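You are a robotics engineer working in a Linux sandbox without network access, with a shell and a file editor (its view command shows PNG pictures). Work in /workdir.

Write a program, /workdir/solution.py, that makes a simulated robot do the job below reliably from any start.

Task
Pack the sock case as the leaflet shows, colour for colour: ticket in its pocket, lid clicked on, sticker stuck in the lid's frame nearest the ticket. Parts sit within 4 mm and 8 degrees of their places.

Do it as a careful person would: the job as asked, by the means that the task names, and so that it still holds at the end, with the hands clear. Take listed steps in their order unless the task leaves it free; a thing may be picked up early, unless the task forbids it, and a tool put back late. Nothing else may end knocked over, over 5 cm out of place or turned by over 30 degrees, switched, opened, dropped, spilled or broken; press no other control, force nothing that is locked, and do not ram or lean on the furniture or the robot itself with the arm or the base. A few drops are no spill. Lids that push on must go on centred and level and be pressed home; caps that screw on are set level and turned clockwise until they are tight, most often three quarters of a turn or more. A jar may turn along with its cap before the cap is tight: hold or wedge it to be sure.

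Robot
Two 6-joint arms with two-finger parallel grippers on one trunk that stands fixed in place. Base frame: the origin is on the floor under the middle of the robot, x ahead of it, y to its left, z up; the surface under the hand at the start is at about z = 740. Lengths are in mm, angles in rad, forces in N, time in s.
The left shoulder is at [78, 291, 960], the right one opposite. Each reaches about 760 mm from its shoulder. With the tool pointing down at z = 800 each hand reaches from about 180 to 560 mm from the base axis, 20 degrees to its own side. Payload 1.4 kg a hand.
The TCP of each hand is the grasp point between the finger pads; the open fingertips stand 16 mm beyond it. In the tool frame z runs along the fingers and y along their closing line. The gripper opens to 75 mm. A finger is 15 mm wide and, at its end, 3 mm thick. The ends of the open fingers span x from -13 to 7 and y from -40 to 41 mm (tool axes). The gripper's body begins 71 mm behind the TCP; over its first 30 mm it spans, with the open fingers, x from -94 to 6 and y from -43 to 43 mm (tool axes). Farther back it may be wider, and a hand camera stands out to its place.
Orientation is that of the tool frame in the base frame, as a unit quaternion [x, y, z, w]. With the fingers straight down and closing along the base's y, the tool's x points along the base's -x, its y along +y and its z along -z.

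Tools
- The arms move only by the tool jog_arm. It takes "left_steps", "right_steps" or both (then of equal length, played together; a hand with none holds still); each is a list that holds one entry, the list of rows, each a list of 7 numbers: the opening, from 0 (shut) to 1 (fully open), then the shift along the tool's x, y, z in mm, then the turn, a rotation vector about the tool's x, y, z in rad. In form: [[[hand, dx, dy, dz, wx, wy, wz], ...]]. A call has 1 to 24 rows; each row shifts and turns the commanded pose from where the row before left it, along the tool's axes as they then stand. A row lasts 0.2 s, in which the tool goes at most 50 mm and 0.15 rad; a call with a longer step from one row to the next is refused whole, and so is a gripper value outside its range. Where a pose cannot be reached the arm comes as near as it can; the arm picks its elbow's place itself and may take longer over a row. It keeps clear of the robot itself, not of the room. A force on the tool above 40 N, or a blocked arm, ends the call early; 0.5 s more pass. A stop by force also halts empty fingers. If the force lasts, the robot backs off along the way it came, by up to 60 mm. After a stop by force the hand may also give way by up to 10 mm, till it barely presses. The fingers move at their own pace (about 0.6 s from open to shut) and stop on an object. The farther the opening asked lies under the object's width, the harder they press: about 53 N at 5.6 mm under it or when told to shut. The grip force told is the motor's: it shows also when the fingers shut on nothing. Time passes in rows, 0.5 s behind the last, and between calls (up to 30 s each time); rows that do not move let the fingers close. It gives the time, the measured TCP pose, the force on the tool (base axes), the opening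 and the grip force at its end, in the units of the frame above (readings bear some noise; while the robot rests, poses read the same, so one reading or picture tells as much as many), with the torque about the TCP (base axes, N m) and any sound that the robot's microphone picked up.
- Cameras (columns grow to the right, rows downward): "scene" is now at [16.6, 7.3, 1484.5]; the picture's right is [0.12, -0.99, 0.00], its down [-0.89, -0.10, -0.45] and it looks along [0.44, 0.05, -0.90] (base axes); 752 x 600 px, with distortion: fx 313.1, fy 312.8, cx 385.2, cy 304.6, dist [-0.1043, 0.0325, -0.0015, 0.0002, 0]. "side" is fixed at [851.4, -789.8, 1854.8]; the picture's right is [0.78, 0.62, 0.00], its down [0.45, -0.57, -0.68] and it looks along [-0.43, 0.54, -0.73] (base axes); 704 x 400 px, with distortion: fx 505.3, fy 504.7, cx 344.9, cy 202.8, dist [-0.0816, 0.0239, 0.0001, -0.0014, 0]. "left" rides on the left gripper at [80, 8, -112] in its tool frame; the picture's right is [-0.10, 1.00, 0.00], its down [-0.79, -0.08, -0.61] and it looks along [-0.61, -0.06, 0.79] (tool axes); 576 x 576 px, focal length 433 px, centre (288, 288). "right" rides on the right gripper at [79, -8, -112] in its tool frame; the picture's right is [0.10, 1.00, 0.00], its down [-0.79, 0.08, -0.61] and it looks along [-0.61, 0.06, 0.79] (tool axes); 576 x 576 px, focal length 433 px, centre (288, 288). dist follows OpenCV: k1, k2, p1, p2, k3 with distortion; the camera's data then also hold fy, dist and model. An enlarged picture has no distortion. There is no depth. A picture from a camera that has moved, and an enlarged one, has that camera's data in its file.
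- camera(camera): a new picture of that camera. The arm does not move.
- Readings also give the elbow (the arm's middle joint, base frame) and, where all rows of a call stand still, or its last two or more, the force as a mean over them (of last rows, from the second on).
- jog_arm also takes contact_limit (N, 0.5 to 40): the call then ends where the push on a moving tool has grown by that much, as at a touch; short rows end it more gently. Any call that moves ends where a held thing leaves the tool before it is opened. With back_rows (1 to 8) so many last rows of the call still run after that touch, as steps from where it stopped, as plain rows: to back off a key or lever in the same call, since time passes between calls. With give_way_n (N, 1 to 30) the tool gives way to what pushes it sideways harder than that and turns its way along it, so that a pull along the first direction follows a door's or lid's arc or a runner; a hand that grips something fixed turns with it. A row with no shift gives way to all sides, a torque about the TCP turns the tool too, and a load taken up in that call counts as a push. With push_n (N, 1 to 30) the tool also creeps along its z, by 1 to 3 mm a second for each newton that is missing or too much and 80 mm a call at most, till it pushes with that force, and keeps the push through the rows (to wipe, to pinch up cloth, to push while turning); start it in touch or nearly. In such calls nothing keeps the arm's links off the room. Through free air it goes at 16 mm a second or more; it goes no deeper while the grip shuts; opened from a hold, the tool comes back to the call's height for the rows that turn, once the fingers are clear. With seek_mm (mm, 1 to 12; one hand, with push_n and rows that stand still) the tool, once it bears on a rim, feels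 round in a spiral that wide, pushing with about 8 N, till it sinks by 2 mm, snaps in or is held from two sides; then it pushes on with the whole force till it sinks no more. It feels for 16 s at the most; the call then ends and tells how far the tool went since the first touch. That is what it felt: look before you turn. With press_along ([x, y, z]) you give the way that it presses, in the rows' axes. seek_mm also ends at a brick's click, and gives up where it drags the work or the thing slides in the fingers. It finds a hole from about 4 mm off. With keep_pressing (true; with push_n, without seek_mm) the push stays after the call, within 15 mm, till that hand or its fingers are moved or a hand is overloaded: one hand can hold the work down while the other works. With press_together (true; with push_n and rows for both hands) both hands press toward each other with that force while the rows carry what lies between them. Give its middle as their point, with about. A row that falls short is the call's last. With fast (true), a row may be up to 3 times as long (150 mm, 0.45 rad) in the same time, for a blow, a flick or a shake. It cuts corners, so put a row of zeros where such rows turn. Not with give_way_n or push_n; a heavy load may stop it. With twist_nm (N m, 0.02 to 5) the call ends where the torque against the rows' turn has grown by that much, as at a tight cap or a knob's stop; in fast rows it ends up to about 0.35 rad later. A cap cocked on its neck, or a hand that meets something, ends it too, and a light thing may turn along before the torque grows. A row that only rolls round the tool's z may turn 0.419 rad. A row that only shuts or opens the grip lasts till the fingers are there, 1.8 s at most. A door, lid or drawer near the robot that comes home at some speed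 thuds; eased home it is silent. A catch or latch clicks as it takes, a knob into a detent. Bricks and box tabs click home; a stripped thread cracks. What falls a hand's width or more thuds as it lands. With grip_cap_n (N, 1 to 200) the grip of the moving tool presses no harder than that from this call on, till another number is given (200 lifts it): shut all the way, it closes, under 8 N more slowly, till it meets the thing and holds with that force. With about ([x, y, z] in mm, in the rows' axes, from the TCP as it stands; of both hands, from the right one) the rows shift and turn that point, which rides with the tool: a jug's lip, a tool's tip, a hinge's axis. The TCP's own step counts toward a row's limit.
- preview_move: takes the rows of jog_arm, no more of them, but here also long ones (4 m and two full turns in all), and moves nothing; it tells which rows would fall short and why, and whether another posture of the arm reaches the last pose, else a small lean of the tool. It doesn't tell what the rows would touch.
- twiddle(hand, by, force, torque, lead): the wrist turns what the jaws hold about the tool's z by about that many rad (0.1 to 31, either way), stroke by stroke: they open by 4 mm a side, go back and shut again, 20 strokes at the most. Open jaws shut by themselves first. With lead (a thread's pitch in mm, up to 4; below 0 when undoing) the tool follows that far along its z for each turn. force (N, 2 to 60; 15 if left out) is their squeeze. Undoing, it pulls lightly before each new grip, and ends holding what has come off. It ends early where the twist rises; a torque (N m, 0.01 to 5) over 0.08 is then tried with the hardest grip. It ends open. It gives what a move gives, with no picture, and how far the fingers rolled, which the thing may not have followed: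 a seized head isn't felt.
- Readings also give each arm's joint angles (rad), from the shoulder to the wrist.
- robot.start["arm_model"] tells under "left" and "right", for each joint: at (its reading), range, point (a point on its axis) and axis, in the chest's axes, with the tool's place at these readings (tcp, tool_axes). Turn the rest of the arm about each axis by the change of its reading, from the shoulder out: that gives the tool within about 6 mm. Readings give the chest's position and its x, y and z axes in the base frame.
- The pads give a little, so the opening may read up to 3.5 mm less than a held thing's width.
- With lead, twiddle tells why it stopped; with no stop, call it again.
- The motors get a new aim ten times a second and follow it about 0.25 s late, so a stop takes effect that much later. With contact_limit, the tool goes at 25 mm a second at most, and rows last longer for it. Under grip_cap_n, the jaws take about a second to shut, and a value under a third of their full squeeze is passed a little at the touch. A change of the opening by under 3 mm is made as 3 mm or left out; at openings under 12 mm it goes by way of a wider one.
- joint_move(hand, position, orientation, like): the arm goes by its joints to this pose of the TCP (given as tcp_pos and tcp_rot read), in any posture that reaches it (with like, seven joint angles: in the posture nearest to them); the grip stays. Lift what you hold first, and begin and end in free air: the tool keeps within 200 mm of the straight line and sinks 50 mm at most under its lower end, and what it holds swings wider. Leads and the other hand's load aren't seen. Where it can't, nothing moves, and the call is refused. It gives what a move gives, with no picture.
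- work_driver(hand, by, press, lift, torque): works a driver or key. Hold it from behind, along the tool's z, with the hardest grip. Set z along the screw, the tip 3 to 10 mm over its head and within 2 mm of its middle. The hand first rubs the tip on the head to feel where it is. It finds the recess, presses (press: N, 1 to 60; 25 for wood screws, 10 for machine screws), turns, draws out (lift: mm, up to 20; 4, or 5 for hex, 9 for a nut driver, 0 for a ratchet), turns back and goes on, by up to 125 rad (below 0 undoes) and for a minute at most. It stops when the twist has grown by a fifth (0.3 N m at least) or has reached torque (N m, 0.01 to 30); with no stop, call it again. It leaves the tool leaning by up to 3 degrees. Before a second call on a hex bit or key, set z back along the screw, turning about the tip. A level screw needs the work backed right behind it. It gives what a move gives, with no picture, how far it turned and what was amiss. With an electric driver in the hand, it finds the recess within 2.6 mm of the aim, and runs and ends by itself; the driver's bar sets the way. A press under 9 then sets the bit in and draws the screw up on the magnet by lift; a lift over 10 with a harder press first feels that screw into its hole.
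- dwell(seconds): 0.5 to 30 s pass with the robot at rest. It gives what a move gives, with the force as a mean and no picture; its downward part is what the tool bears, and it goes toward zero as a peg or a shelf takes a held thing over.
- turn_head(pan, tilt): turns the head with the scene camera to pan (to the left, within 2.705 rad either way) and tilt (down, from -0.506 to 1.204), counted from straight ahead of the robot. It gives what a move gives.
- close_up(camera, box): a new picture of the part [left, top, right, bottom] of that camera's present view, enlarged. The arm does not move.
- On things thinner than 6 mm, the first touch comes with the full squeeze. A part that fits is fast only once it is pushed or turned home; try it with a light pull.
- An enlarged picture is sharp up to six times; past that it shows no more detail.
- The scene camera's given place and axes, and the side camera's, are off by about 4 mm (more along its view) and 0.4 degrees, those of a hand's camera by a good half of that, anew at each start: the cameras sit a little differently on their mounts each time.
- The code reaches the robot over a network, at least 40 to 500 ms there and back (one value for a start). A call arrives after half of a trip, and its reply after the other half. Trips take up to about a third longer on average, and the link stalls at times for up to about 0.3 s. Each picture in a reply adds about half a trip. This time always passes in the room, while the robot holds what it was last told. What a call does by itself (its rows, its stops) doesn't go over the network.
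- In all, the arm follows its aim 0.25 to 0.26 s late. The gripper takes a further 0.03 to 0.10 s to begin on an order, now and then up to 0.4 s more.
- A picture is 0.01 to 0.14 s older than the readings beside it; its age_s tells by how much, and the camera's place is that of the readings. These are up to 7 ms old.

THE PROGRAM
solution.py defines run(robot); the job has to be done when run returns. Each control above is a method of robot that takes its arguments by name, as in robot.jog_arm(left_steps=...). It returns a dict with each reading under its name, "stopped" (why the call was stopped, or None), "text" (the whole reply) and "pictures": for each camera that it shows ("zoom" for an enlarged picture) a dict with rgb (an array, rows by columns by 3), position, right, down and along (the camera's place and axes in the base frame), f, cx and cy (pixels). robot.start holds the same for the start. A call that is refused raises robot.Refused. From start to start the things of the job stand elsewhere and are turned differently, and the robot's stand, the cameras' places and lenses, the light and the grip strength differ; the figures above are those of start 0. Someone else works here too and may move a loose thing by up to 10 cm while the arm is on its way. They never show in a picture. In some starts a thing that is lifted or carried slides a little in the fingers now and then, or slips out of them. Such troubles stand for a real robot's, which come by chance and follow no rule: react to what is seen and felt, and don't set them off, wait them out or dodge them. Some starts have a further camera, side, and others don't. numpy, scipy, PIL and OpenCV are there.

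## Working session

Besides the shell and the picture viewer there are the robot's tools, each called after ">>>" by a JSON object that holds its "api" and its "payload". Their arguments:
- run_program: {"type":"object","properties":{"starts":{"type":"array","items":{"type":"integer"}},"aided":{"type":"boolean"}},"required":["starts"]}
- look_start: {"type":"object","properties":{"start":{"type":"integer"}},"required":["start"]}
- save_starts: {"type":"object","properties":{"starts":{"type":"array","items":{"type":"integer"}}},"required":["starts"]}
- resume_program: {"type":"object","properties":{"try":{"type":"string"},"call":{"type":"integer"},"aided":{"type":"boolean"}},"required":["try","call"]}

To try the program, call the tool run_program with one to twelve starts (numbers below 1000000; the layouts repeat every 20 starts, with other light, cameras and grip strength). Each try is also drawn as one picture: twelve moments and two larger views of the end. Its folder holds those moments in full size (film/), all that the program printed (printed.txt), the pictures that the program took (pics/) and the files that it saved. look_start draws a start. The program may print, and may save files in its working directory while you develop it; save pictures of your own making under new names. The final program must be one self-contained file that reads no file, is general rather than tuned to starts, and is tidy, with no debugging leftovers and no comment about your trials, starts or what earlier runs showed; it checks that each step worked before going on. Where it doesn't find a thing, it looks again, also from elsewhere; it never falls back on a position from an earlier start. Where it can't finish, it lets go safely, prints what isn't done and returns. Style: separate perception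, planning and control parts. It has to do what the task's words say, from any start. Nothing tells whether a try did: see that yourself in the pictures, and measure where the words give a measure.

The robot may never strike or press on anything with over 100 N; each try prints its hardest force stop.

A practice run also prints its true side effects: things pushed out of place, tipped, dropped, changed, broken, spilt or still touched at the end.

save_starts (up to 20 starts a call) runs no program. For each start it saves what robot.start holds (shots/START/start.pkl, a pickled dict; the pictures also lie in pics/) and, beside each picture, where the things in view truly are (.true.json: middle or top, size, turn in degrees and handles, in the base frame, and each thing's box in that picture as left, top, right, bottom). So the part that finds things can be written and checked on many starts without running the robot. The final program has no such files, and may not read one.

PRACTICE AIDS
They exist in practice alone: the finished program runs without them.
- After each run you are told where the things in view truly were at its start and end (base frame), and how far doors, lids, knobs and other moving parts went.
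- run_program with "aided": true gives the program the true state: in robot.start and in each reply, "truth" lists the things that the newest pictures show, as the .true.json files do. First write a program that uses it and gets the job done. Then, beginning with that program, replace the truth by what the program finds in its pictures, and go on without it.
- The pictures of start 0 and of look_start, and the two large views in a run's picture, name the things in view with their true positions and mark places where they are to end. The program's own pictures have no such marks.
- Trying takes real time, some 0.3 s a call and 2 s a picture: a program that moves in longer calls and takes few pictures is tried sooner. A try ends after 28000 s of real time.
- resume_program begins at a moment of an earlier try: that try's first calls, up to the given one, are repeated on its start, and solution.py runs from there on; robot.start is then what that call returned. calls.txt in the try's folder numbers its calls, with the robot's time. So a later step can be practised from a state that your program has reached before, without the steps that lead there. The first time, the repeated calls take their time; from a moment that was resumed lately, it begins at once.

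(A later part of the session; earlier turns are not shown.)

```bash
cd /workdir && cat src/h_control.py src/o_run.py
```

```text
# =============================================================================================
# Control
# =============================================================================================


class Trouble(Exception):
    """A step didn't go as it should."""


def reading(reply, side):
    return pose(Rotation.from_quat(reply[side + "_tcp_rot"]).as_matrix(), reply[side + "_tcp_pos"])


class Trail:
    """How far each joint stays behind its command: a bias that goes with posture, and friction."""

    FRICTION = np.array([5.5, 22.0, 14.0, 13.0, 12.0, 12.0]) * 1e-3

    def __init__(self):
        self.x = np.c_[np.zeros(6), self.FRICTION]
        self.cov = np.tile(np.diag([0.008, 0.002]) ** 2, (6, 1, 1))

    def expected(self, way):
        return self.x[:, 0] + way * self.x[:, 1]

    def learn(self, way, trail, sliding, travelled):
        """One step of a Kalman filter, for the joints that were sliding their way."""
        self.cov[:, 0, 0] += 0.002 ** 2 + 0.012 ** 2 * travelled
        H = np.c_[np.ones(6), way]
        PH = np.einsum("nij,nj->ni", self.cov, H)
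        gain = PH * (sliding / ((H * PH).sum(1) + 0.002 ** 2))[:, None]
        self.x += gain * (trail - self.expected(way))[:, None]
        self.cov -= gain[:, :, None] * PH[:, None]
        self.x = np.clip(self.x, [-0.045, 0.003], np.c_[np.full(6, 0.045), 1.6 * self.FRICTION])


class Arm:
    """One arm, moved in true poses; its joints' friction and play are met by commanding past each aim.

    motors holds the joints' readings, q the angles of the links, which lag them by the play.
    """

    STIFFNESS = np.array([55.0, 55.0, 55.0, 11.0, 11.0, 10.0]) * 1e3
    PLAY = np.array([2.9, 1.3, 0.5, 0.8, 2.7, 1.0]) * 1e-3
    FULL_GAP = 75.0

    def __init__(self, robot, side):
        self.robot, self.side = robot, side
        self.kinematics = Kinematics(robot.start["arm_model"][side])
        self.calibration = Calibration(self.kinematics)
        self.command = reading(robot.start, side)
        self.given_mount = inverse(self.command) @ View(robot.start["pictures"][side]).T
        self.mount = self.given_mount
        self.opening, self.white = 1.0, None
        self.trail, self.failures, self.clicks = Trail(), [], 0
        self.way, self.q = np.zeros(6), self.kinematics.solve(self.command)
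        self.note(robot.start)

    def turn_to(self, T):
        self.motors = self.kinematics.solve(T)
        self.q = np.clip(self.q, self.motors - self.PLAY, self.motors + self.PLAY)

    def note(self, reply):
        self.turn_to(reading(reply, self.side))
        self.elbow = reply[self.side + "_joint angles"][3]
        self.gap = reply[self.side + "_finger_gap"]
        self.force = np.array(reply[self.side + "_ft_force"])
        self.text = reply.get("text", "")
        sounds = self.text.partition("heard:")[2].split("\n")[0]
        self.clicks += "snap" in sounds or "click" in sounds
        self.time = reply["time_s"]  #D
        Arm.truth = reply.get("truth")  #D

    def holds(self):
        return self.opening == 0

    @property
    def pose(self):
        return self.calibration.hand(self.q)

    def rough_room(self, poses):
        return self.kinematics.room(self.kinematics.solve(poses) - self.calibration.offsets)

    def room(self, poses):
        """How far the joints stay from their limits at these poses."""
        return np.minimum(self.rough_room(poses), self.kinematics.room(self.calibration.joints(poses)))

    def look(self):
        """A picture from the hand's camera, posed where that truly is, the gripper masked."""
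        view = View(self.robot.camera(camera=self.side)["pictures"][self.side], self.white)
        self.turn_to(view.reported @ inverse(self.given_mount))
        view.T = (self.pose @ self.mount @ inverse(self.given_mount)
                  @ inverse(self.kinematics.forward(self.motors)) @ view.reported)
        cover_gripper(view, self.pose, self.gap)
        return view

    def doubt(self, point):
        """Square root of the covariance of the error with which a thing at this point is seen."""
        return 1.3 * carry(point - self.pose[:3, 3]) @ self.calibration.doubt(self.q)

    def jog(self, rows, **options):
        reply = self.robot.jog_arm(**{self.side + "_steps": [rows]}, **options)
        self.note(reply)
        for line in self.text.split("\n"):  #D
            if not line.startswith(("left_", "right_", "left joints", "right joints", "time_s", "chest", "head", "stops so far")): print("   !", line[:300])  #D
        return reply

    def send(self, aims, gap=None, **options):
        """Commands these joint angles in turn, as rows; the fingers go evenly to the gap."""
        limits, rows = self.kinematics.limits, []
        first, last = self.opening, self.opening if gap is None else gap / self.FULL_GAP
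        for k, q in enumerate(aims):
            self.opening = first + (last - first) * min((k + 1) / max(len(aims) - 2, 1), 1)
            aim = self.kinematics.forward(np.clip(q, limits[:, 0] + 0.02, limits[:, 1] - 0.02))
            twist = difference(self.command, aim)
            count = int(max(np.linalg.norm(twist[:3]) / 48, np.linalg.norm(twist[3:]) / 0.145)) + 1
            for _ in range(count):
                axes = self.command[:3, :3].T / count
                rows.append([self.opening, *(axes @ twist[:3]).tolist(), *(axes @ twist[3:]).tolist()])
                self.command = displaced(self.command, twist / count)
        for first in range(0, len(rows), 24):
            stopped = self.jog(rows[first:first + 24], **options)["stopped"]
            if stopped:
                self.rest()
                raise Trouble(f"the {self.side} arm was stopped: {stopped}")
            if "out of reach" in self.text:
                self.fall_short(aims[-1], first + 24 < len(rows))

    def fall_short(self, aim, midway):
        """The robot has kept the hand from its command; a few millimetres don't matter."""
        self.command = self.kinematics.forward(self.motors + self.trail.expected(self.way))
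        if midway or np.linalg.norm((self.kinematics.forward(aim) - self.command)[:3, 3]) > 9:
            self.failures.append(self.calibration.hand(aim))
            raise Trouble(f"the {self.side} arm can't reach there")

    def press(self, limit, point=(0, 0, 0)):
        """Presses straight down, harder and harder, till something clicks or the force is reached."""
        start, clicks = self.motors, self.clicks
        slack = start + self.trail.expected(0)
        bend = -self.kinematics.jacobian(start, point)[2] / self.STIFFNESS
        for force in np.arange(6.0, 2 * limit, 3.0):
            self.send([slack + bend * (force - 1.5), slack + bend * force])
            print("   press", force, self.force, xyt(inverse(self.calibration.hand(start)) @ self.pose))  #D
            if self.clicks > clicks or np.linalg.norm(self.force) > limit:
                break
        self.way = np.zeros(6)
        self.send([slack + bend * force * share for share in (0.7, 0.4, 0.2, 0, 0)])

    def drag(self, T, lift, within=2.0):
        """Slides a light load to under a pose, a little lifted so that the hand doesn't lean on it.

        The pull is level, and grows while the load stays behind.
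        """
        start = raised(self.pose, lift)
        twist, pull = difference(start, T) * (1, 1, 0, 0, 0, 1), np.zeros(6)
        count = int(np.linalg.norm(twist[:2]) / 4) + 1
        self.move(start, step=2, free=False)
        for k in range(1, count + 10):
            aim = displaced(start, twist * min(k / count, 1))
            self.move(aim, free=False, bend=pull @ self.kinematics.jacobian(self.q) / self.STIFFNESS)
            lag = difference(self.pose, aim)
            print("   drag", np.round(lag * (1, 1, 1, 57, 57, 57), 1), np.round(pull, 1), self.force)  #D
            if k >= count and np.linalg.norm(lag * (1, 1, 0, 0, 0, 80)) < within:
                break
            pull += np.clip(lag, -7, 7) * (0.15, 0.15, 0, 0, 0, 4000)
        self.relax()
        self.move(raised(self.pose, start[2, 3] - lift - self.pose[2, 3]), step=2, free=False)

    def relax(self):
        """Stays where it is and stops pressing on what it touches."""
        self.way = np.zeros(6)
        self.send([self.motors + self.trail.expected(0)] * 2)

    def restate(self, q):
        """In free air, commands these joint angles outright, whatever the command had come to."""
        self.command = self.kinematics.forward(q)
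        self.note(self.robot.joint_move(
            hand=self.side, position=self.command[:3, 3].tolist(), like=self.kinematics.readings(q),
            orientation=Rotation.from_matrix(self.command[:3, :3]).as_quat().tolist()))

    def inward(self, T):
        return unit((self.kinematics.base - T[:3, 3]) * (1, 1, 0))

    def come_free(self):
        """Takes the hand a little up and toward the middle of its reach."""
        T = self.kinematics.forward(self.motors)
        self.rest()
        way = self.inward(T) * np.sign(np.pi / 2 - self.motors[2])
        self.restate(self.kinematics.solve(pose(p=25 * way + 20 * Z) @ T))

    def rest(self):
        """Takes the pose that the arm has come to as its command."""
        self.command, self.way = self.kinematics.forward(self.motors), np.zeros(6)

    def follow(self, path, free=True, bend=0.0, **options):
        """Follows joint angles, bend beyond them; in free air it learns how far the joints trail."""
        if min(self.kinematics.room(np.array(path))) < min(0.0, self.kinematics.room(self.q)) - 0.06:
            self.failures.append(self.calibration.hand(path[-1]))
            raise Trouble(f"the {self.side} arm can't reach there")
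        last, run, aims = self.q.copy(), np.zeros(6), []
        for q in path:
            step = np.where(np.abs(q - last) > 0.0015, q - last, 0)
            run = np.where(step * self.way < 0, 0, run) + np.abs(step)
            self.way = np.where(step != 0, np.sign(step), self.way)
            last += step
            aims.append(q + bend + self.way * self.PLAY + self.trail.expected(self.way))
        travelled = np.abs(path[-1] - self.q).max()
        self.send(aims + aims[-1:] * 3, **options)
        self.q = np.where(run > 0.015, self.motors - self.way * self.PLAY, self.q)
        if free:
            trail = self.kinematics.solve(self.command) - self.motors
            if np.abs(trail).max() > 0.09 or self.elbow < self.kinematics.BEND:
                print("   ASTRAY", np.round(trail * 1e3), xyt(self.command), self.text.replace("\n", " | "))  #D
                self.failures.append(self.calibration.hand(path[-1]))
                self.come_free()
                raise Trouble(f"the {self.side} arm didn't get where it was sent")
            self.trail.learn(self.way, trail, run > 0.015, travelled)

    def line(self, start, end, step):
        twist = difference(start, end)
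        count = int(max(np.linalg.norm(twist[:3]) / step, np.linalg.norm(twist[3:]) * 250 / step)) + 1
        return [self.calibration.joints(displaced(start, twist * (k + 1) / count)) for k in range(count)]

    def move(self, *poses, step=20.0, **options):
        """Moves the hand in straight lines through these poses."""
        path = []
        for start, end in zip((self.pose,) + poses, poses):
            path += path[-1:] + self.line(start, end, step)
        self.follow(path, **options)

    def travel(self, T, height):
        """Takes the hand up to a height, round to over the pose and down to it."""
        (over_start, start), (over_end, end) = (self.aloft(P, max(height, P[2, 3])) for P in (self.pose, T))
        qa, qb = self.calibration.joints(start), self.calibration.joints(end)
        count = int(max(np.linalg.norm(difference(start, end)[:3]) / 30, np.abs(qb - qa).max() / 0.11)) + 1
        path = self.line(self.pose, over_start, 20.0) + self.line(over_start, start, 15.0)
        for share in np.r_[1:count, count - np.array([0.55, 0.3, 0.17, 0.08, 0])] / count:
            q = qa + (qb - qa) * share
            P = self.calibration.hand(q)
            floor = start[2, 3] + (end[2, 3] - start[2, 3]) * share
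            path.append(q if P[2, 3] >= floor else self.calibration.joints(self.highest(P, floor)))
        self.follow(path + self.line(end, over_end, 12.0) + self.line(over_end, T, 20.0))

    def carry(self, T, height):
        """Like travel, but in straight lines, so that what the hand holds stays level."""
        (over_start, start), (over_end, end) = (self.aloft(P, max(height, P[2, 3])) for P in (self.pose, T))
        self.move(over_start, start, end, over_end, T, step=14)

    def aloft(self, T, height):
        """The way from T to a height: straight up, and on toward the shoulder where the reach ends."""
        over = self.highest(T, height)
        poses = np.array([pose(p=self.inward(T) * nearer + Z * (height - T[2, 3])) @ T
                          for nearer in range(0, 121, 8)])
        fits = np.flatnonzero(self.room(poses) > 0.06)
        return over, poses[fits[0]] if len(fits) else over

    def highest(self, T, height):
        """The pose straight over T that comes nearest to the height."""
        poses = np.array([raised(T, up) for up in np.linspace(0, height - T[2, 3], 20)])
        fits = self.room(poses) > min(0.06, self.room(T) - 0.001)
        return poses[np.flatnonzero(np.cumprod(fits))[-1]]

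    def settle(self, T, within, point=(0, 0, 0), axes=np.eye(4), tries=10):
        """Creeps to a pose till a point of the hand is within (mm, degrees; along axes) of its aim."""
        weight = np.kron(np.eye(2), axes[:3, :3].T) / (np.array(within) * np.repeat((1, DEG), 3))[:, None]
        at = pose(p=point)
        trace = []  #D
        for attempt in range(tries + 1):
            error = weight @ difference(self.pose @ at, T @ at)
            trace.append((np.round(error * within, 1), np.round(1e3 * (self.kinematics.solve(self.command) - self.motors)), self.force))  #D
            if np.abs(error).max() < 1 or attempt == tries:
                if attempt >= 6: [print("        ", *t) for t in trace]  #D
                print("     settle", attempt, np.round(error * within, 1))  #D
                return np.abs(error).max() < 1
            J = weight @ self.kinematics.jacobian(self.q, point)
            active = np.ones(6, bool)
            for _ in range(2):
                A = J * active
                step = np.linalg.solve(A.T @ A + np.eye(6) / 0.012 ** 2, A.T @ error)
                active &= (step * self.way > 0) | (np.abs(step) > 0.0012)
            self.way = np.where(active, np.sign(step), self.way)
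            before = self.motors
            step = active * (self.q + 0.85 * step + self.way * self.PLAY - before)
            resting = np.clip(self.kinematics.solve(self.command) - before,
                              self.trail.expected(-0.8), self.trail.expected(0.8))
            aim = before + step + np.where(active, self.trail.expected(self.way), resting)
            self.send([aim] * 3)
            stuck = self.way * (self.motors - before) < 0.3 * np.abs(step) - 0.0005
            self.trail.learn(self.way, aim - self.motors + 0.002 * stuck * self.way, active, 0)

    def grip(self, gap, force=200.0):
        self.opening = min(gap / self.FULL_GAP, 1.0)
        self.jog([[self.opening, 0, 0, 0, 0, 0, 0]] * 3, grip_cap_n=force)


class SceneCamera:
    """Close-ups from the head's camera, posed where that truly is."""

    def __init__(self, robot):
        self.robot = robot
        self.whole = View(robot.start["pictures"]["scene"])
        self.correction, self.white = np.eye(4), None

    def look(self, T, half, height=60.0):
        """A close-up of the box that stands on the pose."""
        corners = apply(inverse(self.correction) @ T,
                        lattice((-half[0], 0, half[0]), (-half[1], 0, half[1]), (0, height)))
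        uv = np.clip(self.whole.project(corners), 0, self.whole.size)
        box = np.r_[uv.min(0), uv.max(0)].tolist()
        view = View(self.robot.close_up(camera="scene", box=box)["pictures"]["zoom"], self.white)
        view.T = self.correction @ view.reported
        return view


def leaflet_steps(bench):
    """The steps in the leaflet's order; its rows of rolls run from the back, each from the left."""
    rows = (("teal", "white", "white", "teal"), ("red", "yellow", "red", "yellow"),
            ("black", "black", "blue", "blue"))
    steps = [Preparation(bench)]
    steps += [DividerStep(bench, card, level(x, 0, CASE_FLOOR), 38)
              for card, x in zip(LONG_DIVIDERS, (29, -29))]
    steps += [DividerStep(bench, card, level(0, y, CASE_FLOOR, np.pi / 2), 27)
              for card, y in zip(SHORT_DIVIDERS, (58, 0, -58))]
    cells = [(colour, shift(x, y, CASE_FLOOR + ROLL_HALF))
             for x, row in zip((58, 0, -58), rows) for y, colour in zip((87, 29, -29, -87), row)]
    return steps + [RollsStep(bench, cells), TicketStep(bench), LidStep(bench), StickerStep(bench)]


def perform(bench, step, attempts=10):
    """Takes, puts and looks till the step is seen to be done; after trouble it looks afresh."""
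    load, troubles = None, 0
    for _ in range(attempts):
        bench.strictness = 1.0 if troubles < 2 else 0.65
        try:
            if load is not None and load.kept():
                bench.stand_back()
                bench.find_case()
            else:
                bench.open_hands()
                bench.stand_back()
                load = step.take()
            if load is not None:
                step.put(load)
            bench.stand_back()
            if step.done():
                return True
        except (Trouble, bench.robot.Refused) as trouble:
            print(f"Working on {step.name}: {trouble}")
            troubles += 1
    try:
        if load is not None and load.kept():
            load.put_back()
        bench.stand_back()
    except (Trouble, bench.robot.Refused) as trouble:
        print(f"Clearing the hands: {trouble}")
    return False


def run(robot):
    bench = Bench(robot)
    steps = leaflet_steps(bench)
    import pickle; pickle.dump(robot.start, open("start.pkl", "wb"))  #D
    for index, step in enumerate(steps):
        label = index + 12 * (index > 6)  #D
        if ONLY and label not in ONLY: continue  #D
        print("==", label, step.name, max(a.time for a in bench.arms))  #D
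        keep(bench, steps[6], label)  #D
        if not perform(bench, step, 4 if isinstance(step, RollsStep) else 10):
            print("Not done:", "; ".join(step.name for step in steps[index:]))
            return
    print("The case is packed.")


ONLY = None  #D
def keep(bench, rolls, index):  #D
    import pickle  #D
    skip = ("robot", "kinematics", "calibration", "trail")  #D
    arms = [({k: v for k, v in a.__dict__.items() if k not in skip}, {k: v for k, v in a.calibration.__dict__.items() if k not in skip}, a.trail.__dict__) for a in bench.arms]  #D
    state = {k: v for k, v in bench.__dict__.items() if k not in ("robot", "left", "right", "arms", "scene", "racked", "loose", "shown")}  #D
    state["rolls"] = [(s.released and (s.released[0].side, *s.released[1:]), s.sense, s.tolerance) for s in rolls.cells]  #D
    state["drift"], state["white"] = rolls.drift, bench.scene.white  #D
    pickle.dump((arms, state, bench.scene.correction, [c.slot for c in bench.racked], max(a.time for a in bench.arms)), open("state%02d.pkl" % index, "wb"))  #D
```

```bash
cd /workdir && cat src/l_cards.py
```

```text
class CardStep:
    """A card goes from the rack into a narrow place, its near corner first."""

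    WIDTHS = DIVIDER_WIDTHS
    seat_doubt, tolerance = (1, 1, 3, 1.5, 0.5, 0.5), 12.0

    def __init__(self, bench, card, places, mouth, play):
        self.bench, self.card, self.places, self.mouth, self.play = bench, card, places, mouth, play
        self.name = f"the {card.name} in its place"
        self.released = False
        self.amiss = None

    def take(self):
        bench, card = self.bench, self.card
        if self.released and self.done():
            return None
        bench.find_case()
        if self.amiss is None:
            bench.find_rack()
        source = bench.rack @ card.in_rack if self.amiss is None else bench.case @ self.amiss
        move = feasible(plan_card(bench.arms, card, source, [bench.case @ T for T in self.places],
                                  bench.obstacles()), card.name)
        arm, grasp = move.arm, inverse(source) @ move.pick
        arm.grip(CARD_GAP)
        arm.travel(raised(move.pick, 50), TRAVEL_HEIGHT)
        source = self.sight(arm, arm.look())
        tc("source", source)  #D
        hand = close_on(arm, source @ grasp, source, self.WIDTHS, card.name)
        bench.racked = [other for other in bench.racked if other is not card]
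        self.released = False
        load = Load(arm, pinched(hand, source, grasp), inverse(bench.case) @ move.place @ inverse(grasp),
                    self.WIDTHS)
        arm.move(raised(arm.pose, 35), step=8, free=False)
        tc("lifted", load.pose, arm)  #D
        return load

    def sight(self, arm, view):
        """The card's pose, in the rack or where it stands amiss, as a hand's camera shows it."""
        bench, card = self.bench, self.card
        if self.amiss is None:
            shape, T = card.racked, bench.sight_rack(arm, view) @ card.in_rack
        else:
            shape, T = card.top, bench.sight_case(arm, view, least=0.45) @ self.amiss
        root = spread(1, 1, 0.5, 0.3, 0.5, 0.4, T) * (1 if self.amiss is None else 2)
        fit = locate(view, shape, T, root, draws=1500, first=8)
        print("   racked", round(fit.share, 2), fit.count, xyt(inverse(T) @ fit.T))  #D
        dump("racked", view, (shape, fit.T))  #D
        if fit.share < 0.33 * bench.strictness:
            raise Trouble(f"the {card.name} isn't seen where it should stand")
        return fit.T

    def corner(self, load):
        """The card's near lower corner."""
        return shift(y=np.sign(inverse(load.held)[1, 3]) * self.card.length / 2)

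    def aim(self, load, case, gap, height, tilt=0.0, side=0.0, swing=0.0):
        """The hand's pose with the card's near lower corner that far from its end of the place.

        The far end is higher by tilt and to the side by swing.
        """
        corner, length = self.corner(load), self.card.length
        end = np.sign(corner[1, 3])
        return load.hand(case @ load.place @ shift(side, end * (self.play - gap), height) @ corner
                         @ turn(end * np.array([-tilt, 0, swing]) / length) @ inverse(corner))

    def where(self, load, case):
        """The gap and the height of the card's near lower corner."""
        corner = self.corner(load)
        _, along, height = (inverse(case @ load.place @ corner) @ load.pose @ corner)[:3, 3]
        print("   at", np.round([_, self.play - along * np.sign(corner[1, 3]), height], 1), xyt(inverse(case @ load.place) @ load.pose)[3:], load.arm.force)  #D
        return self.play - along * np.sign(corner[1, 3]), height

    def sight_case(self, load, view, doubt=1.0):
        return self.bench.sight_case(load.arm, view, [apply(load.pose, self.card.corners())], doubt=doubt)

    def steady(self, load, case, T, within, tries=8):
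        return load.arm.settle(T, within, (load.held @ self.corner(load))[:3, 3], case @ load.place, tries)

    def seat(self, load, case, gap):
        """Pushes the card home and lets go, unless it is held up."""
        arm = load.arm
        arm.move(self.aim(load, case, gap, -7), step=5, free=False)
        if self.where(load, case)[1] > 10:
            return False
        tc("seated", load.pose, arm)  #D
        arm.relax()
        arm.grip(CARD_GAP)
        self.released = True
        arm.move(raised(arm.pose, 30), step=10, free=False)
        return True

    def tipped(self, seat):
        """Poses, with their doubt, in which a card may stand askew."""
        return []

    def done(self):
        """Looks whether the card is down; if it stands amiss, notes how."""
        bench, card = self.bench, self.card
        if not self.released:
            return False
        bench.find_case()
        seat = bench.case @ self.places[0]
        guesses = [(seat, spread(*self.seat_doubt, seat))] + self.tipped(seat)
        fits = [locate(bench.shown, card.top, T, root, draws=2500, first=8) for T, root in guesses]
        fit = max(fits, key=lambda fit: fit.score)
        off = np.linalg.norm(apply(inverse(seat) @ fit.T, card.corners()) - card.corners(), axis=1).max()
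        print("  seated", round(fit.share, 2), xyt(inverse(seat) @ fit.T), round(off, 1), [round(f.score) for f in fits])  #D
        dump("seated", bench.shown, (card.top, fit.T))  #D
        if fit.share < 0.35 * bench.strictness:
            raise Trouble(f"the {card.name} isn't seen in the case")
        self.amiss = inverse(bench.case) @ fit.T if off > self.tolerance else None
        return self.amiss is None


class DividerStep(CardStep):
    """The near corner goes under the rim and up to the wall; then the far end clears its wall."""

    TILT = 22.0

    def __init__(self, bench, card, place, gate):
        self.between_guides = abs(place[0, 0]) > 0.5
        span = CASE_INNER[1] if self.between_guides else CASE_INNER[0]
        super().__init__(bench, card, either_way(place), CASE_RIM - CASE_FLOOR, span - card.length / 2)
        self.gate = gate
        if self.between_guides:
            self.seat_doubt, self.tolerance = (2.5, 1, 0.3, 0.1, 0.5, 1), 4.2

    def tipped(self, seat):
        """A divider that covers the rim at one end stands on the floor with the other."""
        half, guesses = self.card.length / 2, []
        for end in (-1, 1):
            if card_on_rim(self.bench.shown, seat @ shift(0, -end * (half + self.play + 1.4), self.mouth)):
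                foot = seat @ shift(y=end * (half - 10))
                T = foot @ turn(-X * end * np.arcsin(self.mouth / (2 * half - 10))) @ shift(y=-end * half)
                guesses.append((T, carry((T - foot)[:3, 3]) @ spread(4, 8, 0.3, 0.6, 1, 1.5, seat)))
        return guesses

    def heights(self, load, case):
        """How high over the floor the near and the far lower corner are."""
        self.where(load, case)  #D
        corner = self.corner(load)[:3, 3]
        return apply(inverse(case @ load.place) @ load.pose, [corner, -corner])[:, 2]

    def look(self, load):
        """Looks how the card now lies in the hand, and returns the case's pose."""
        view = load.arm.look()
        load.check_pivot(view, self.card.top)
        return self.sight_case(load, view, 2.0)

    def put(self, load):
        bench, arm = self.bench, load.arm
        arm.travel(self.aim(load, bench.case, 4, self.mouth + 16, self.TILT), TRAVEL_HEIGHT + 15)
        view = arm.look()
        load.check(view, self.card.held, self.card.name, (2, 0.5, 1.2, 0.5, 0.9, 0.12), 0.3)
        case = self.sight_case(load, view)
        tc("hover", load.pose, arm, case)  #D
        for push, depth in ((4, 7), (6, 5), (8, 9)):
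            self.enter(load, case, push, depth)
            case = self.look(load)
            if self.heights(load, case).max() < self.mouth - 2 and self.lower(load, case):
                return
            arm.move(self.aim(load, case, 1, self.mouth + 2, self.TILT), step=4, free=False)
            case = self.look(load)
        raise Trouble(f"the {self.card.name} doesn't go down")

    def enter(self, load, case, push, depth):
        """Pushes the near corner against its wall and, still pushing, takes the far end under the rim."""
        arm, mouth = load.arm, self.mouth
        over, inside = (self.aim(load, case, 4, height, self.TILT) for height in (mouth + 5, mouth - depth))
        arm.move(over, step=5, free=False)
        self.steady(load, case, over, (0.8, 1, 1.5, 0.7, 0.7, 0.3))
        arm.move(inside, step=4, free=False)
        self.steady(load, case, inside, (1, 2, 3, 1.5, 1.5, 0.4), 3)
        self.where(load, case)  #D
        arm.move(self.aim(load, case, -push, mouth - depth, self.TILT), step=3, free=False)
        self.where(load, case)  #D
        ends = np.full(2, mouth - 9.0)
        for _ in range(3):
            arm.move(self.aim(load, case, 0.5 - push, ends[0], ends[1] - ends[0]), step=3, free=False)
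            high = self.heights(load, case) - (mouth - 9)
            if high.max() < 4:
                break
            ends -= 0.7 * high

    def lower(self, load, case):
        """Sweeps the card sideways till both ends have found their slots, and seats it."""
        arm, gate = load.arm, self.gate
        gap = min(self.where(load, case)[0], 1.5) + 0.4 * (not self.between_guides)
        for sweep, start in ((1.5, 0), (3.0, 7), (4.5, 0)):
            level_over = self.aim(load, case, gap, gate - start)
            arm.move(level_over, step=4, free=False)
            if not start:
                self.steady(load, case, level_over, (0.7, 3, 5, 1, 1, 0.25), 5)
            arm.move(*[self.aim(load, case, gap - 0.7, gate - max(4 + 2 * k, start),
                                **{"swing": 1.5 * side} if self.between_guides else {"side": side})
                       for k, side in enumerate(sweep * np.array([0, 1, -1, 1, -1, 0]))], step=2, free=False)
            case = self.look(load)
            near, far = self.heights(load, case)
            if far > self.mouth - 4:
                return False
            if near < gate - 7 and far < gate - 3 and self.seat(load, case, gap):
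                return True
        return False


class TicketStep(CardStep):
    """The ticket is measured in the hand over the bare mat, where it shows best."""

    TILT, WIDTHS = 12.0, PAPER_WIDTHS

    def __init__(self, bench):
        super().__init__(bench, TICKET, [POCKET], POCKET_TOP - POCKET[2, 3], SLOT_HALF - TICKET.length / 2)

    def put(self, load):
        bench, arm, mouth = self.bench, load.arm, self.mouth
        over = self.aim(load, bench.case, 7, mouth + 18, self.TILT)
        beside = bench.case @ shift(-32, 70 * np.sign(arm.kinematics.base[1]), 25) @ inverse(bench.case)
        arm.travel(beside @ over, TRAVEL_HEIGHT + 15)
        load.check(arm.look(), TICKET.held, "ticket", (1.5, 0.4, 1.2, 0.6, 1, 0.5), 0.35)
        tc("beside", load.pose, arm)  #D
        arm.move(raised(over, 25), over, step=10)
        case = self.sight_case(load, arm.look())
        tc("hover", load.pose, arm, case)  #D

        def aim(*where, **options):
            return self.aim(load, case, *where, **options)

        for sweep in (1.0, 2.2, 3.5):
            arm.move(aim(7, mouth + 5, self.TILT), step=4, free=False)
            self.steady(load, case, aim(7, mouth + 5, self.TILT), (0.5, 1.5, 1.5, 1, 1, 0.6))
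            arm.move(*[aim(7, mouth + 1 - 1.7 * k, self.TILT, side=sweep * side)
                       for k, side in enumerate((0, 1, -1, 1, -1, 0))], step=2, free=False)
            self.where(load, case)  #D
            arm.move(aim(-2.5, mouth - 8, self.TILT), aim(-2, mouth - 9), aim(-1, mouth - 15), step=3, free=False)
            gap, height = self.where(load, case)
            if height < mouth - 7 and self.seat(load, case, gap + 0.5):
                bench.ticket_in = True
                return
        raise Trouble("the ticket doesn't go into its pocket")
```

```bash
cd /workdir && cat src/n_lid.py && cat dev/log.sh dev/sum.sh && ls tries 2>/dev/null | tail -3; ls | head -30
```

```text
class LidStep:
    """The lid goes over the nearest corner of the case first, then down level, and is pressed home."""

    name = "the lid clicked on"

    def __init__(self, bench):
        self.bench, self.clicked = bench, False

    def take(self):
        bench = self.bench
        bench.find_case()
        bench.find_lid()
        move = feasible(plan_lid(bench.arms, bench.lid, lid_seat(bench.case, bench.lid), bench.obstacles()), "lid")
        arm, grasp = move.arm, inverse(bench.lid) @ move.pick
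        arm.grip(HANDLE_GAP)
        arm.travel(raised(move.pick, 55), TRAVEL_HEIGHT)
        lid = bench.sight_lid(arm)
        hand = close_on(arm, lid @ grasp, lid, HANDLE_WIDTHS, "lid's handle", within=(1, 2, 1.2, 0.8, 0.8, 0.8))
        return Load(arm, pinched(hand, lid, grasp), inverse(bench.case) @ move.place @ inverse(grasp),
                    HANDLE_WIDTHS)

    def put(self, load):
        bench, arm = self.bench, load.arm
        signs = np.sign(apply(inverse(bench.case), arm.kinematics.base)) * (1, 1, 0)
        corner = pose(p=signs * (*CASE_OUTER, 0) + Z * LID_SEAT)

        def aim(case, out, height, rise):
            """The lid's leading corner that far out and over the rim, its neighbours higher by rise."""
            tilt = rise / 2 * np.array([-signs[1] / CASE_OUTER[1], signs[0] / CASE_OUTER[0], 0])
            return load.hand(case @ pose(p=out * signs + Z * (CASE_RIM - LID_SEAT + height)) @ corner
                             @ turn(tilt) @ inverse(corner) @ load.place)

        over = aim(bench.case, 0, 32, 0)
        arm.carry(over, over[2, 3] + 8)
        view = arm.look()
        load.check(view, LID, "lid", (2, 0.5, 1.5, 0.6, 1.5, 0.6))
        case = bench.sight_case(arm, view, least=0.2)
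        centre = load.held[:3, 3]
        clicks = arm.clicks
        arm.move(aim(case, 4.5, 4, 11), step=5)
        arm.settle(aim(case, 4.5, 4, 11), (0.8, 0.8, 1.2, 0.4, 0.4, 0.25), centre, case)
        arm.move(aim(case, 4.5, -7, 11), step=3, free=False)
        arm.settle(aim(case, 4.5, -7, 11), (1.2, 1.2, 1.2, 0.5, 0.5, 0.3), centre, case, 3)
        arm.move(aim(case, -5, -7, 11), step=2.5, free=False)
        print("   in", xyt(inverse(case @ load.place) @ load.pose), arm.force)  #D
        bench.scene.look(bench.case, (135, 150), 100)  #D
        arm.move(aim(case, -5, -8, 0), aim(case, -4, -13, 0), step=2.5, free=False)
        for wiggle in (0, 1, 1.8):
            arm.move(*[aim(case, -3, -15, 0) @ load.held @ level(*wiggle * np.array(way)) @ inverse(load.held)
                       for way in ((3, 0, 0, DEG), (0, 3, 0, -DEG), (-3, 0, 0, DEG), (0, -3, 0, -DEG)) if wiggle],
                     aim(case, -1.5, -14, 0), step=2, free=False)
            print("   down", xyt(inverse(case @ load.place) @ load.pose), arm.force)  #D
            if apply(inverse(case @ load.place) @ load.pose, lattice((-90, 90), (-120, 120), (0,)))[:, 2].max() < 10:
                break
        else:
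            raise Trouble("the lid rests on the case's rim")
        try:
            arm.press(35 if arm.clicks == clicks else 12, centre)
            self.clicked = arm.clicks > clicks
            print("   snap", self.clicked, xyt(inverse(case @ load.place) @ load.pose), arm.force)  #D
        finally:
            arm.grip(HANDLE_GAP)
        bench.lid = bench.case @ load.place
        arm.look()  #D
        arm.move(raised(arm.pose, 35), step=10, free=False)

    def done(self):
        bench = self.bench
        bench.find_case()
        bench.find_lid()
        print("  lid", xyt(inverse(bench.case) @ bench.lid))  #D
        return self.clicked and np.linalg.norm((bench.lid - bench.case)[:2, 3]) < 8


class StickerStep:
    """The sticker is peeled off its block by its free end, laid far end first, and pressed."""

    name = "the sticker stuck in its frame"
    PEEL_TILT, LAY_TILT, FREE = 60 * DEG, 30 * DEG, 55.0
    DROOP = level(-1.6, 2.8, 0, -2 * DEG)  # what the head's camera makes of the far end's hanging down

    def __init__(self, bench):
        self.bench = bench
        self.laid = self.pressed = False

    def frame(self, lid):
        """The lid's frame that is nearest the ticket, in the case's sense."""
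        back = np.sign(lid[:3, 0] @ self.bench.case[:3, 0])
        return lid @ turn(Z * np.pi * (back < 0)) @ shift(-FRAME_X, 0, LID_TOP)

    def take(self):
        bench, arm = self.bench, self.bench.left
        if self.laid:
            if not self.pressed:
                self.press()
            return None
        bench.find_lid()
        bench.find_block()
        source = locate(bench.shown, STICKER, bench.block @ STICKER_ON_BLOCK, spread(4, 4, yaw=3)).T
        print("  sticker", xyt(inverse(bench.block) @ source))  #D

        def hand(y, z, gap):
            return scooping(source, self.PEEL_TILT, y, z, gap)

        arm.grip(STICKER_GAP)
        arm.travel(hand(48, 22, STICKER_GAP), TRAVEL_HEIGHT + 30)
        source = bench.sight(arm, arm.look(), STICKER, source, spread(2, 2, 1, yaw=1), "sticker", 0.5).T
        arm.move(hand(44, 8, STICKER_GAP), hand(31, -14, STICKER_GAP), step=5)
        arm.settle(hand(28, -14, STICKER_GAP), (1.2, 1.2, 1.5, 1.5, 1.5, 1.5))
        arm.move(hand(22, 0, 30), step=4, gap=30, free=False, grip_cap_n=20)
        arm.move(hand(15, 7, 0), step=4, gap=0, free=False)
        arm.grip(0, 20)
        print("   gap", arm.gap, xyt(inverse(hand(15, 7, 0)) @ arm.pose))  #D
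        arm.move(hand(4, 25, 0), hand(-6, 44, 0), hand(0, 75, 0), step=4, free=False)
        return Load(arm, inverse(scooping(np.eye(4), 0, self.FREE - STICKER_HALF[1], 0, 0)), None, PAPER_WIDTHS)

    def aim(self, load, frame, height, free=None):
        """The hand with the sticker tipped up about its far end, or with only a free length off the lid."""
        far, lying = shift(y=-STICKER_HALF[1]), 0 if free is None else self.FREE - free
        return load.hand(frame @ shift(0, lying, height) @ far @ turn(X * self.LAY_TILT)
                         @ shift(y=-lying) @ inverse(far))

    def error(self, load, frame, shape, T):
        """How the sticker, expected at T, lies off in the frame's plane, as the head's camera shows it.

        frame and T are poses by the hand's reckoning.
        """
        bench = self.bench
        shown = self.frame(bench.lid)
        view, true = bench.scene.look(shown @ shift(z=-10), (60, 80), 60), shown @ inverse(frame)
        cover_gripper(view, true @ load.arm.pose, 0)
        fit = locate(view, shape, true @ T, spread(3, 3, yaw=2.5, axes=shown), draws=2000)
        print("   sticker off", round(fit.share, 2), fit.count, xyt(inverse(shown) @ fit.T @ inverse(true @ T) @ shown), xyt(inverse(frame) @ T))  #D
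        dump("stheld", view, (shape, fit.T))  #D
        if fit.share < 0.4 * bench.strictness:
            load.unseen += 1
            raise Trouble("the sticker isn't seen in the hand")
        return inverse(shown) @ fit.T @ inverse(true @ T) @ shown

    def put(self, load):
        bench, arm = self.bench, load.arm
        arm.travel(self.aim(load, self.frame(bench.lid), 25), TRAVEL_HEIGHT)
        frame = target = self.frame(bench.sight_lid(arm, 0.4))
        tip = apply(load.held, (0, -STICKER_HALF[1], 0))
        arm.move(self.aim(load, frame, 6), step=4)
        target = frame @ inverse(self.error(load, frame, STICKER, load.pose)) @ self.DROOP
        for attempt in range(4):
            arm.settle(self.aim(load, target, 6), (0.7, 0.7, 1.2, 1, 1, 0.7), tip, tries=6)
            arm.move(self.aim(load, target, -1), self.aim(load, target, 0, 20), step=2.5, free=False)
            print("   lying", xyt(inverse(target) @ arm.pose @ inverse(self.aim(load, target, 0, 20)) @ target))  #D
            off = self.error(load, frame, STICKER_END, frame)
            if attempt == 3 or np.linalg.norm(off[:2, 3]) < 2.0 and abs(heading(off)) < 3.5 * DEG:
                break
            arm.move(self.aim(load, target, 0), self.aim(load, target, 14), step=3, free=False)
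            target = target @ inverse(off)
            arm.move(self.aim(load, target, 6), step=3, free=False)
        self.let_go(arm, frame)
        self.press()

    def let_go(self, arm, frame):
        """The other hand holds the far end down, so that the glue comes off the finger and not off the lid."""
        bench = self.bench
        spot = apply(self.frame(bench.lid), (0, -24, 0))
        move = feasible(plan_press([bench.right], spot, spot, bench.obstacles() + hand_obstacles(arm.pose)),
                        "fingertips onto the sticker")
        helper = move.arm
        helper.grip(0)
        helper.travel(raised(move.pick, 40), TRAVEL_HEIGHT)
        helper.move(raised(move.pick, 12), step=6)
        helper.settle(raised(move.pick, 12), (2, 2, 2, 3, 3, 3), tries=4)
        helper.move(raised(move.pick, -15), step=3, free=False)
        print("   holding", xyt(inverse(move.pick) @ helper.pose)[:3], helper.force)  #D
        bench.scene.look(self.frame(bench.lid), (120, 200), 150)  #D
        arm.grip(14)
        self.laid = True
        arm.move(frame @ shift(0, 28, 4) @ inverse(frame) @ arm.pose, step=3, free=False)
        arm.move(frame @ shift(0, 30, 50) @ inverse(frame) @ arm.pose, free=False)
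        helper.move(raised(move.pick, 40), step=8, free=False)
        helper.grip(CARD_GAP)
        bench.stand_back(); self.done()  #D

    def press(self):
        """Presses the sticker down with the shut fingertips, from its far end to its near one."""
        bench = self.bench
        bench.stand_back()
        frame = self.frame(bench.lid)
        spots = apply(frame, [(9 * (-1) ** k, y, 0) for k, y in enumerate(np.linspace(-30, 30, 9))])
        move = feasible(plan_press(bench.arms, spots[0], spots[-1], bench.obstacles()), "fingertips onto the sticker")
        arm = move.arm
        arm.grip(0)
        arm.travel(raised(move.pick, 40), TRAVEL_HEIGHT)
        seen = bench.sight_lid(arm, 0.3) @ inverse(bench.lid)
        for spot in spots:
            hand = seen @ pose(p=spot - spots[0]) @ move.pick
            arm.move(raised(hand, 9), step=8, free=False)
            arm.move(raised(hand, -13), step=4, free=False)
            print("   pressed", xyt(inverse(hand) @ arm.pose)[:3], arm.force)  #D
            arm.move(raised(hand, 12), step=8, free=False)
        arm.move(raised(arm.pose, 30), free=False)
        self.pressed = True
        arm.grip(CARD_GAP)

    def done(self):
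        bench = self.bench
        bench.find_lid()
        frame = self.frame(bench.lid)
        fit = locate(bench.shown, STUCK_STICKER, frame, spread(4, 4, yaw=4))
        off = inverse(frame) @ fit.T
        print("  sticker", round(fit.share, 2), xyt(off))  #D
        dump("stuck", bench.shown, (STUCK_STICKER, fit.T))  #D
        return (self.pressed and fit.share > 0.4 and np.linalg.norm(off[:2, 3]) < 4
                and abs(heading(off)) < 8 * DEG)
#!/bin/bash
# log.sh RUN [first step [last step]]
f=$(ls -d /workdir/runs/$1* | head -1); [ -d /workdir/runs/$1 ] && f=/workdir/runs/$1
awk -v a=${2:-0} -v b=${3:-99} '/^== /{n=$2} n>=a && n<=b' $f/printed.txt | grep -v "^        " | sed 's/  */ /g; s/np.float64//g; s/array//g; s/\[ /[/g; s/ \]/]/g' | cut -c1-170
#!/bin/bash
# summary of a batch
for d in runs/$1_start*; do f=$d/printed.txt
echo "$(basename $d): $(grep -E 'is packed|^Not done' $f | head -1 | cut -c1-60) | $(grep -E '^  sticker [0-9]' $f | tail -1) | $(grep -E '^  lid ' $f | tail -1) | seats $(grep -c seated $f) looks $(grep -c pivot $f) centrings $(grep -c '^  cell' $f) lays $(grep -c '   lying' $f)"
done
__pycache__
dev
pics
runs
shots
solution.py
src
start0
view
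```

```bash
cd /workdir && dev/log.sh 039_start65 20 20 | cut -c1-170 | head -90
```

```text
== 20 the lid clicked on 1208.1
 find case [461.4 -9.4 749. 0. 0. 0.] 0.82
 find lid [467.9 -320. 749. 0. 0. -0.1] 1.0
 plan lid right 1.0 pitch 15
 sight lid 0.82 165 [-3. -0.5 -1.7 -0. 0.2 0.1]
 settle 0 [-0.5 -0.4 -0.3 0.1 0.3 0.2]
 settle 0 [0.2 -0.1 0.4 0.1 -0.4 0.2]
 gap 15.4 [0.5 1.2 1. -0.5 0.2 0.3]
 held 1.0 172 [0.2 -0.1 1. 0.1 -0.2 0.1] | 1.0 173 [0.2 -0.1 1. 0.1 -0.2 0.1]
 sight case 0.72 38 [0.5 0.8 -0.2 0.4 -0.1 -0.1]
 settle 5 [-0.7 -0.1 0.4 -0.1 0.1 -0.2]
 settle 3 [-0.3 -0.5 -0.5 -0.1 0. -0.1]
 in [-0.1 -0. 14.7 2.2 -2.8 -0.2] [-7.8 -7.3 -2.6]
 down [2.6 3.4 11.4 0.4 -0.8 -0.2] [7.9 5.2 4.6]
 down [4. 4.3 11.9 0.7 -1.2 -0.] [-3.8 -3.5 -2.8]
 down [2.4 6.2 10.5 1. -0.6 -0.4] [-8.3 -6.8 0.4]
Working on the lid clicked on: the lid rests on the case's rim
 find case [461.3 -9.4 749. 0. 0. -0.] 0.82
 held 0.98 166 [-0.5 -1. 1. -0.9 0.5 -0.2] | 1.0 173 [-0.5 -1.1 1. -1. 0.5 -0.2]
 sight case 0.72 38 [0.9 0.5 -0.2 0.3 -0.1 -0.1]
 settle 2 [0.4 -0.5 -0.3 0. -0.2 -0.2]
 settle 2 [0.8 0.5 1. -0.1 0.1 0.2]
 in [-0.4 0.3 18. 2.3 -2.6 0.2] [-8.9 -6.5 -3.4]
 down [7.7 7.5 15.8 1.6 -1.4 -0.2] [3.9 1.9 6.6]
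 down [8.1 10.3 15.1 2.4 -1.6 -0.1] [-0.7 -1.3 -0.7]
 down [8.3 10.6 14.8 2.2 -1.3 -0.3] [-3.6 -3.9 1.7]
Working on the lid clicked on: the lid rests on the case's rim
 find case [461.4 -9.4 749. 0. 0. 0.] 0.82
 held 0.94 157 [-0.9 -2.1 -2.9 -2.1 1. 0.1] | 0.96 163 [-0.9 -2.1 -2.9 -2.2 0.9 0.1]
 sight case 0.71 37 [1.2 0.7 -0.2 0.3 -0.2 -0.]
 settle 2 [0.2 0.4 0.9 0.2 -0.2 -0.1]
 settle 1 [-0.6 -0.5 -0.4 -0.3 0.2 0.2]
 in [0. -0.3 16.7 2.3 -2.7 -0.2] [-7.8 -6. -2.4]
 down [3.9 2.9 10.7 0.6 -0.6 -0.6] [7.7 3.3 9.1]
 down [5.2 3.9 12.8 1. -1.2 -0.4] [2.9 1.6 -1.6]
 down [2.1 5.6 9.9 1.4 -0.3 -0.5] [-6.8 -5.8 0.4]
Working on the lid clicked on: the lid rests on the case's rim
 find case [461.3 -9.3 749. 0. 0. 0.] 0.83
 held 0.93 149 [-1.1 -3.2 -2.8 -3.3 1.1 -0.] | 0.94 157 [-1.1 -3.2 -2.8 -3.3 1.1 -0.]
 sight case 0.69 33 [0.9 0.5 -0.4 0.3 -0.1 -0.]
 settle 1 [0. 0.2 0.5 0. -0.2 -0.1]
 settle 3 [-0.6 -0.2 -0.4 -0.1 0.5 -0.]
 in [0.1 0.2 13. 2.2 -2.7 -0.3] [-7.2 -5.8 -2.6]
 down [0.5 1.5 9.2 0.2 0.4 -0.5] [6. 3. 9.7]
 down [2.9 3.7 12. 0.9 -0.7 -0.4] [-4.6 -3. -2.]
 down [1.7 7.3 9.7 1.6 -0.1 -0.7] [-6.4 -4.8 1.7]
Working on the lid clicked on: the lid rests on the case's rim
 find case [461.4 -9.3 749. 0. 0. 0.] 0.82
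 held 0.92 144 [-1.1 -4.5 -2.6 -4.6 1.1 -0.1] | 0.98 169 [-1.1 -4.7 -2.6 -4.8 1.1 -0.1]
 sight case 0.67 33 [1.1 0.6 -0.3 0.3 -0.2 -0.]
 settle 2 [-0.3 0.1 0.6 0.1 -0.1 0.]
 settle 3 [-1. 0. -1.7 -0.2 0.4 0.]
 in [-0.7 0.1 12.8 1.9 -2.6 -0.1] [-8. -5.9 -3.3]
 down [0.3 2.4 4.2 -0. 0.1 -0.1] [2.9 4.2 5.8]
 press 6.0 [-2.2 -0.1 6.9] [-0.4 1.1 0.9 -0.1 0.1 -0.1]
 press 9.0 [0.3 1.3 10.1] [-0.2 1.3 1.2 -0.2 0.2 -0.]
 press 12.0 [0. 0.7 14.8] [0.5 1.9 1.9 -0.3 0.3 -0.]
 press 15.0 [0.6 1.6 20.2] [1. 2.1 2.8 -0.4 0.4 0.]
 press 18.0 [-2.7 -2.1 22.7] [2.3 3.2 4.2 -0.7 0.6 0.1]
 press 21.0 [0.8 1.2 26.4] [4.9 5.1 7.8 -1.3 1. 0.3]
 press 24.0 [1.3 2.2 30.2] [6.3 5.8 10.4 -1.6 1.2 0.4]
 press 27.0 [0.8 1.3 35.] [7.1 6.2 11.8 -1.8 1.3 0.5]
 snap False [-0.4 2.9 5.2 0.1 0.3 -0.] [-1.5 -1.2 0.2]
 find case [461.3 -5.3 749. 0. 0. -0.1] 0.71
 find case [461.3 -5.3 749. 0. 0. -0.1] 0.68
 find case [461.3 -5.3 749. 0. 0. -0.1] 0.69
 find case [461.3 -5.3 749. 0. 0. -0.1] 0.71
 find lid [467.9 -7.5 789.2 0. 0. 0.5] 0.74
 find lid [467.9 -7.5 789.2 0. 0. 0.5] 0.72
 find lid [467.9 -7.5 789.2 0. 0. 0.5] 0.73
 find lid [467.9 -7.5 789.2 0. 0. 0.5] 0.74
 lid [6.6 -2.2 40.2 0. 0. 0.6]
 find case [461.3 -5.3 749. 0. 0. -0.1] 0.69
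 find case [461.3 -5.3 749. 0. 0. -0.1] 0.7
 find case [461.3 -5.3 749. 0. 0. -0.1] 0.7
 find case [461.4 -5.3 749. 0. 0. -0.1] 0.69
 find lid [467.9 -7.5 789.2 0. 0. 0.5] 0.74
 find lid [467.9 -7.5 789.2 0. 0. 0.5] 0.74
 find lid [467.9 -7.5 789.2 0. 0. 0.5] 0.72
 find lid [467.9 -7.5 789.2 0. 0. 0.5] 0.74
 plan lid right 1.0 pitch 20
 sight lid 0.91 179 [-4.3 1.9 5.4 -0.8 1.1 -0.7]
 settle 2 [1.3 0.5 -0.4 0.1 -0.2 0.]
 settle 3 [0.7 0.1 0.9 0.3 -0.2 0.]
 gap 15.4 [0.9 1.7 0.8 -0.4 0.4 0.2]
 held 0.99 170 [0.3 -0.7 1.5 -0.1 -0.4 0.1] | 0.99 170 [0.3 -0.7 1.5 -0.1 -0.4 0.1]
 sight case 0.65 34 [1.2 1.2 1.4 0.5 -0.2 0.]
 settle 3 [0.6 0.3 0.1 -0.1 -0. -0.1]
 settle 3 [0.2 0.4 -1.2 -0.1 -0.1 0.2]
 in [-1.5 -3.1 10.7 1.5 -2.2 -0.5] [-7.3 -7.1 -2.6]
```

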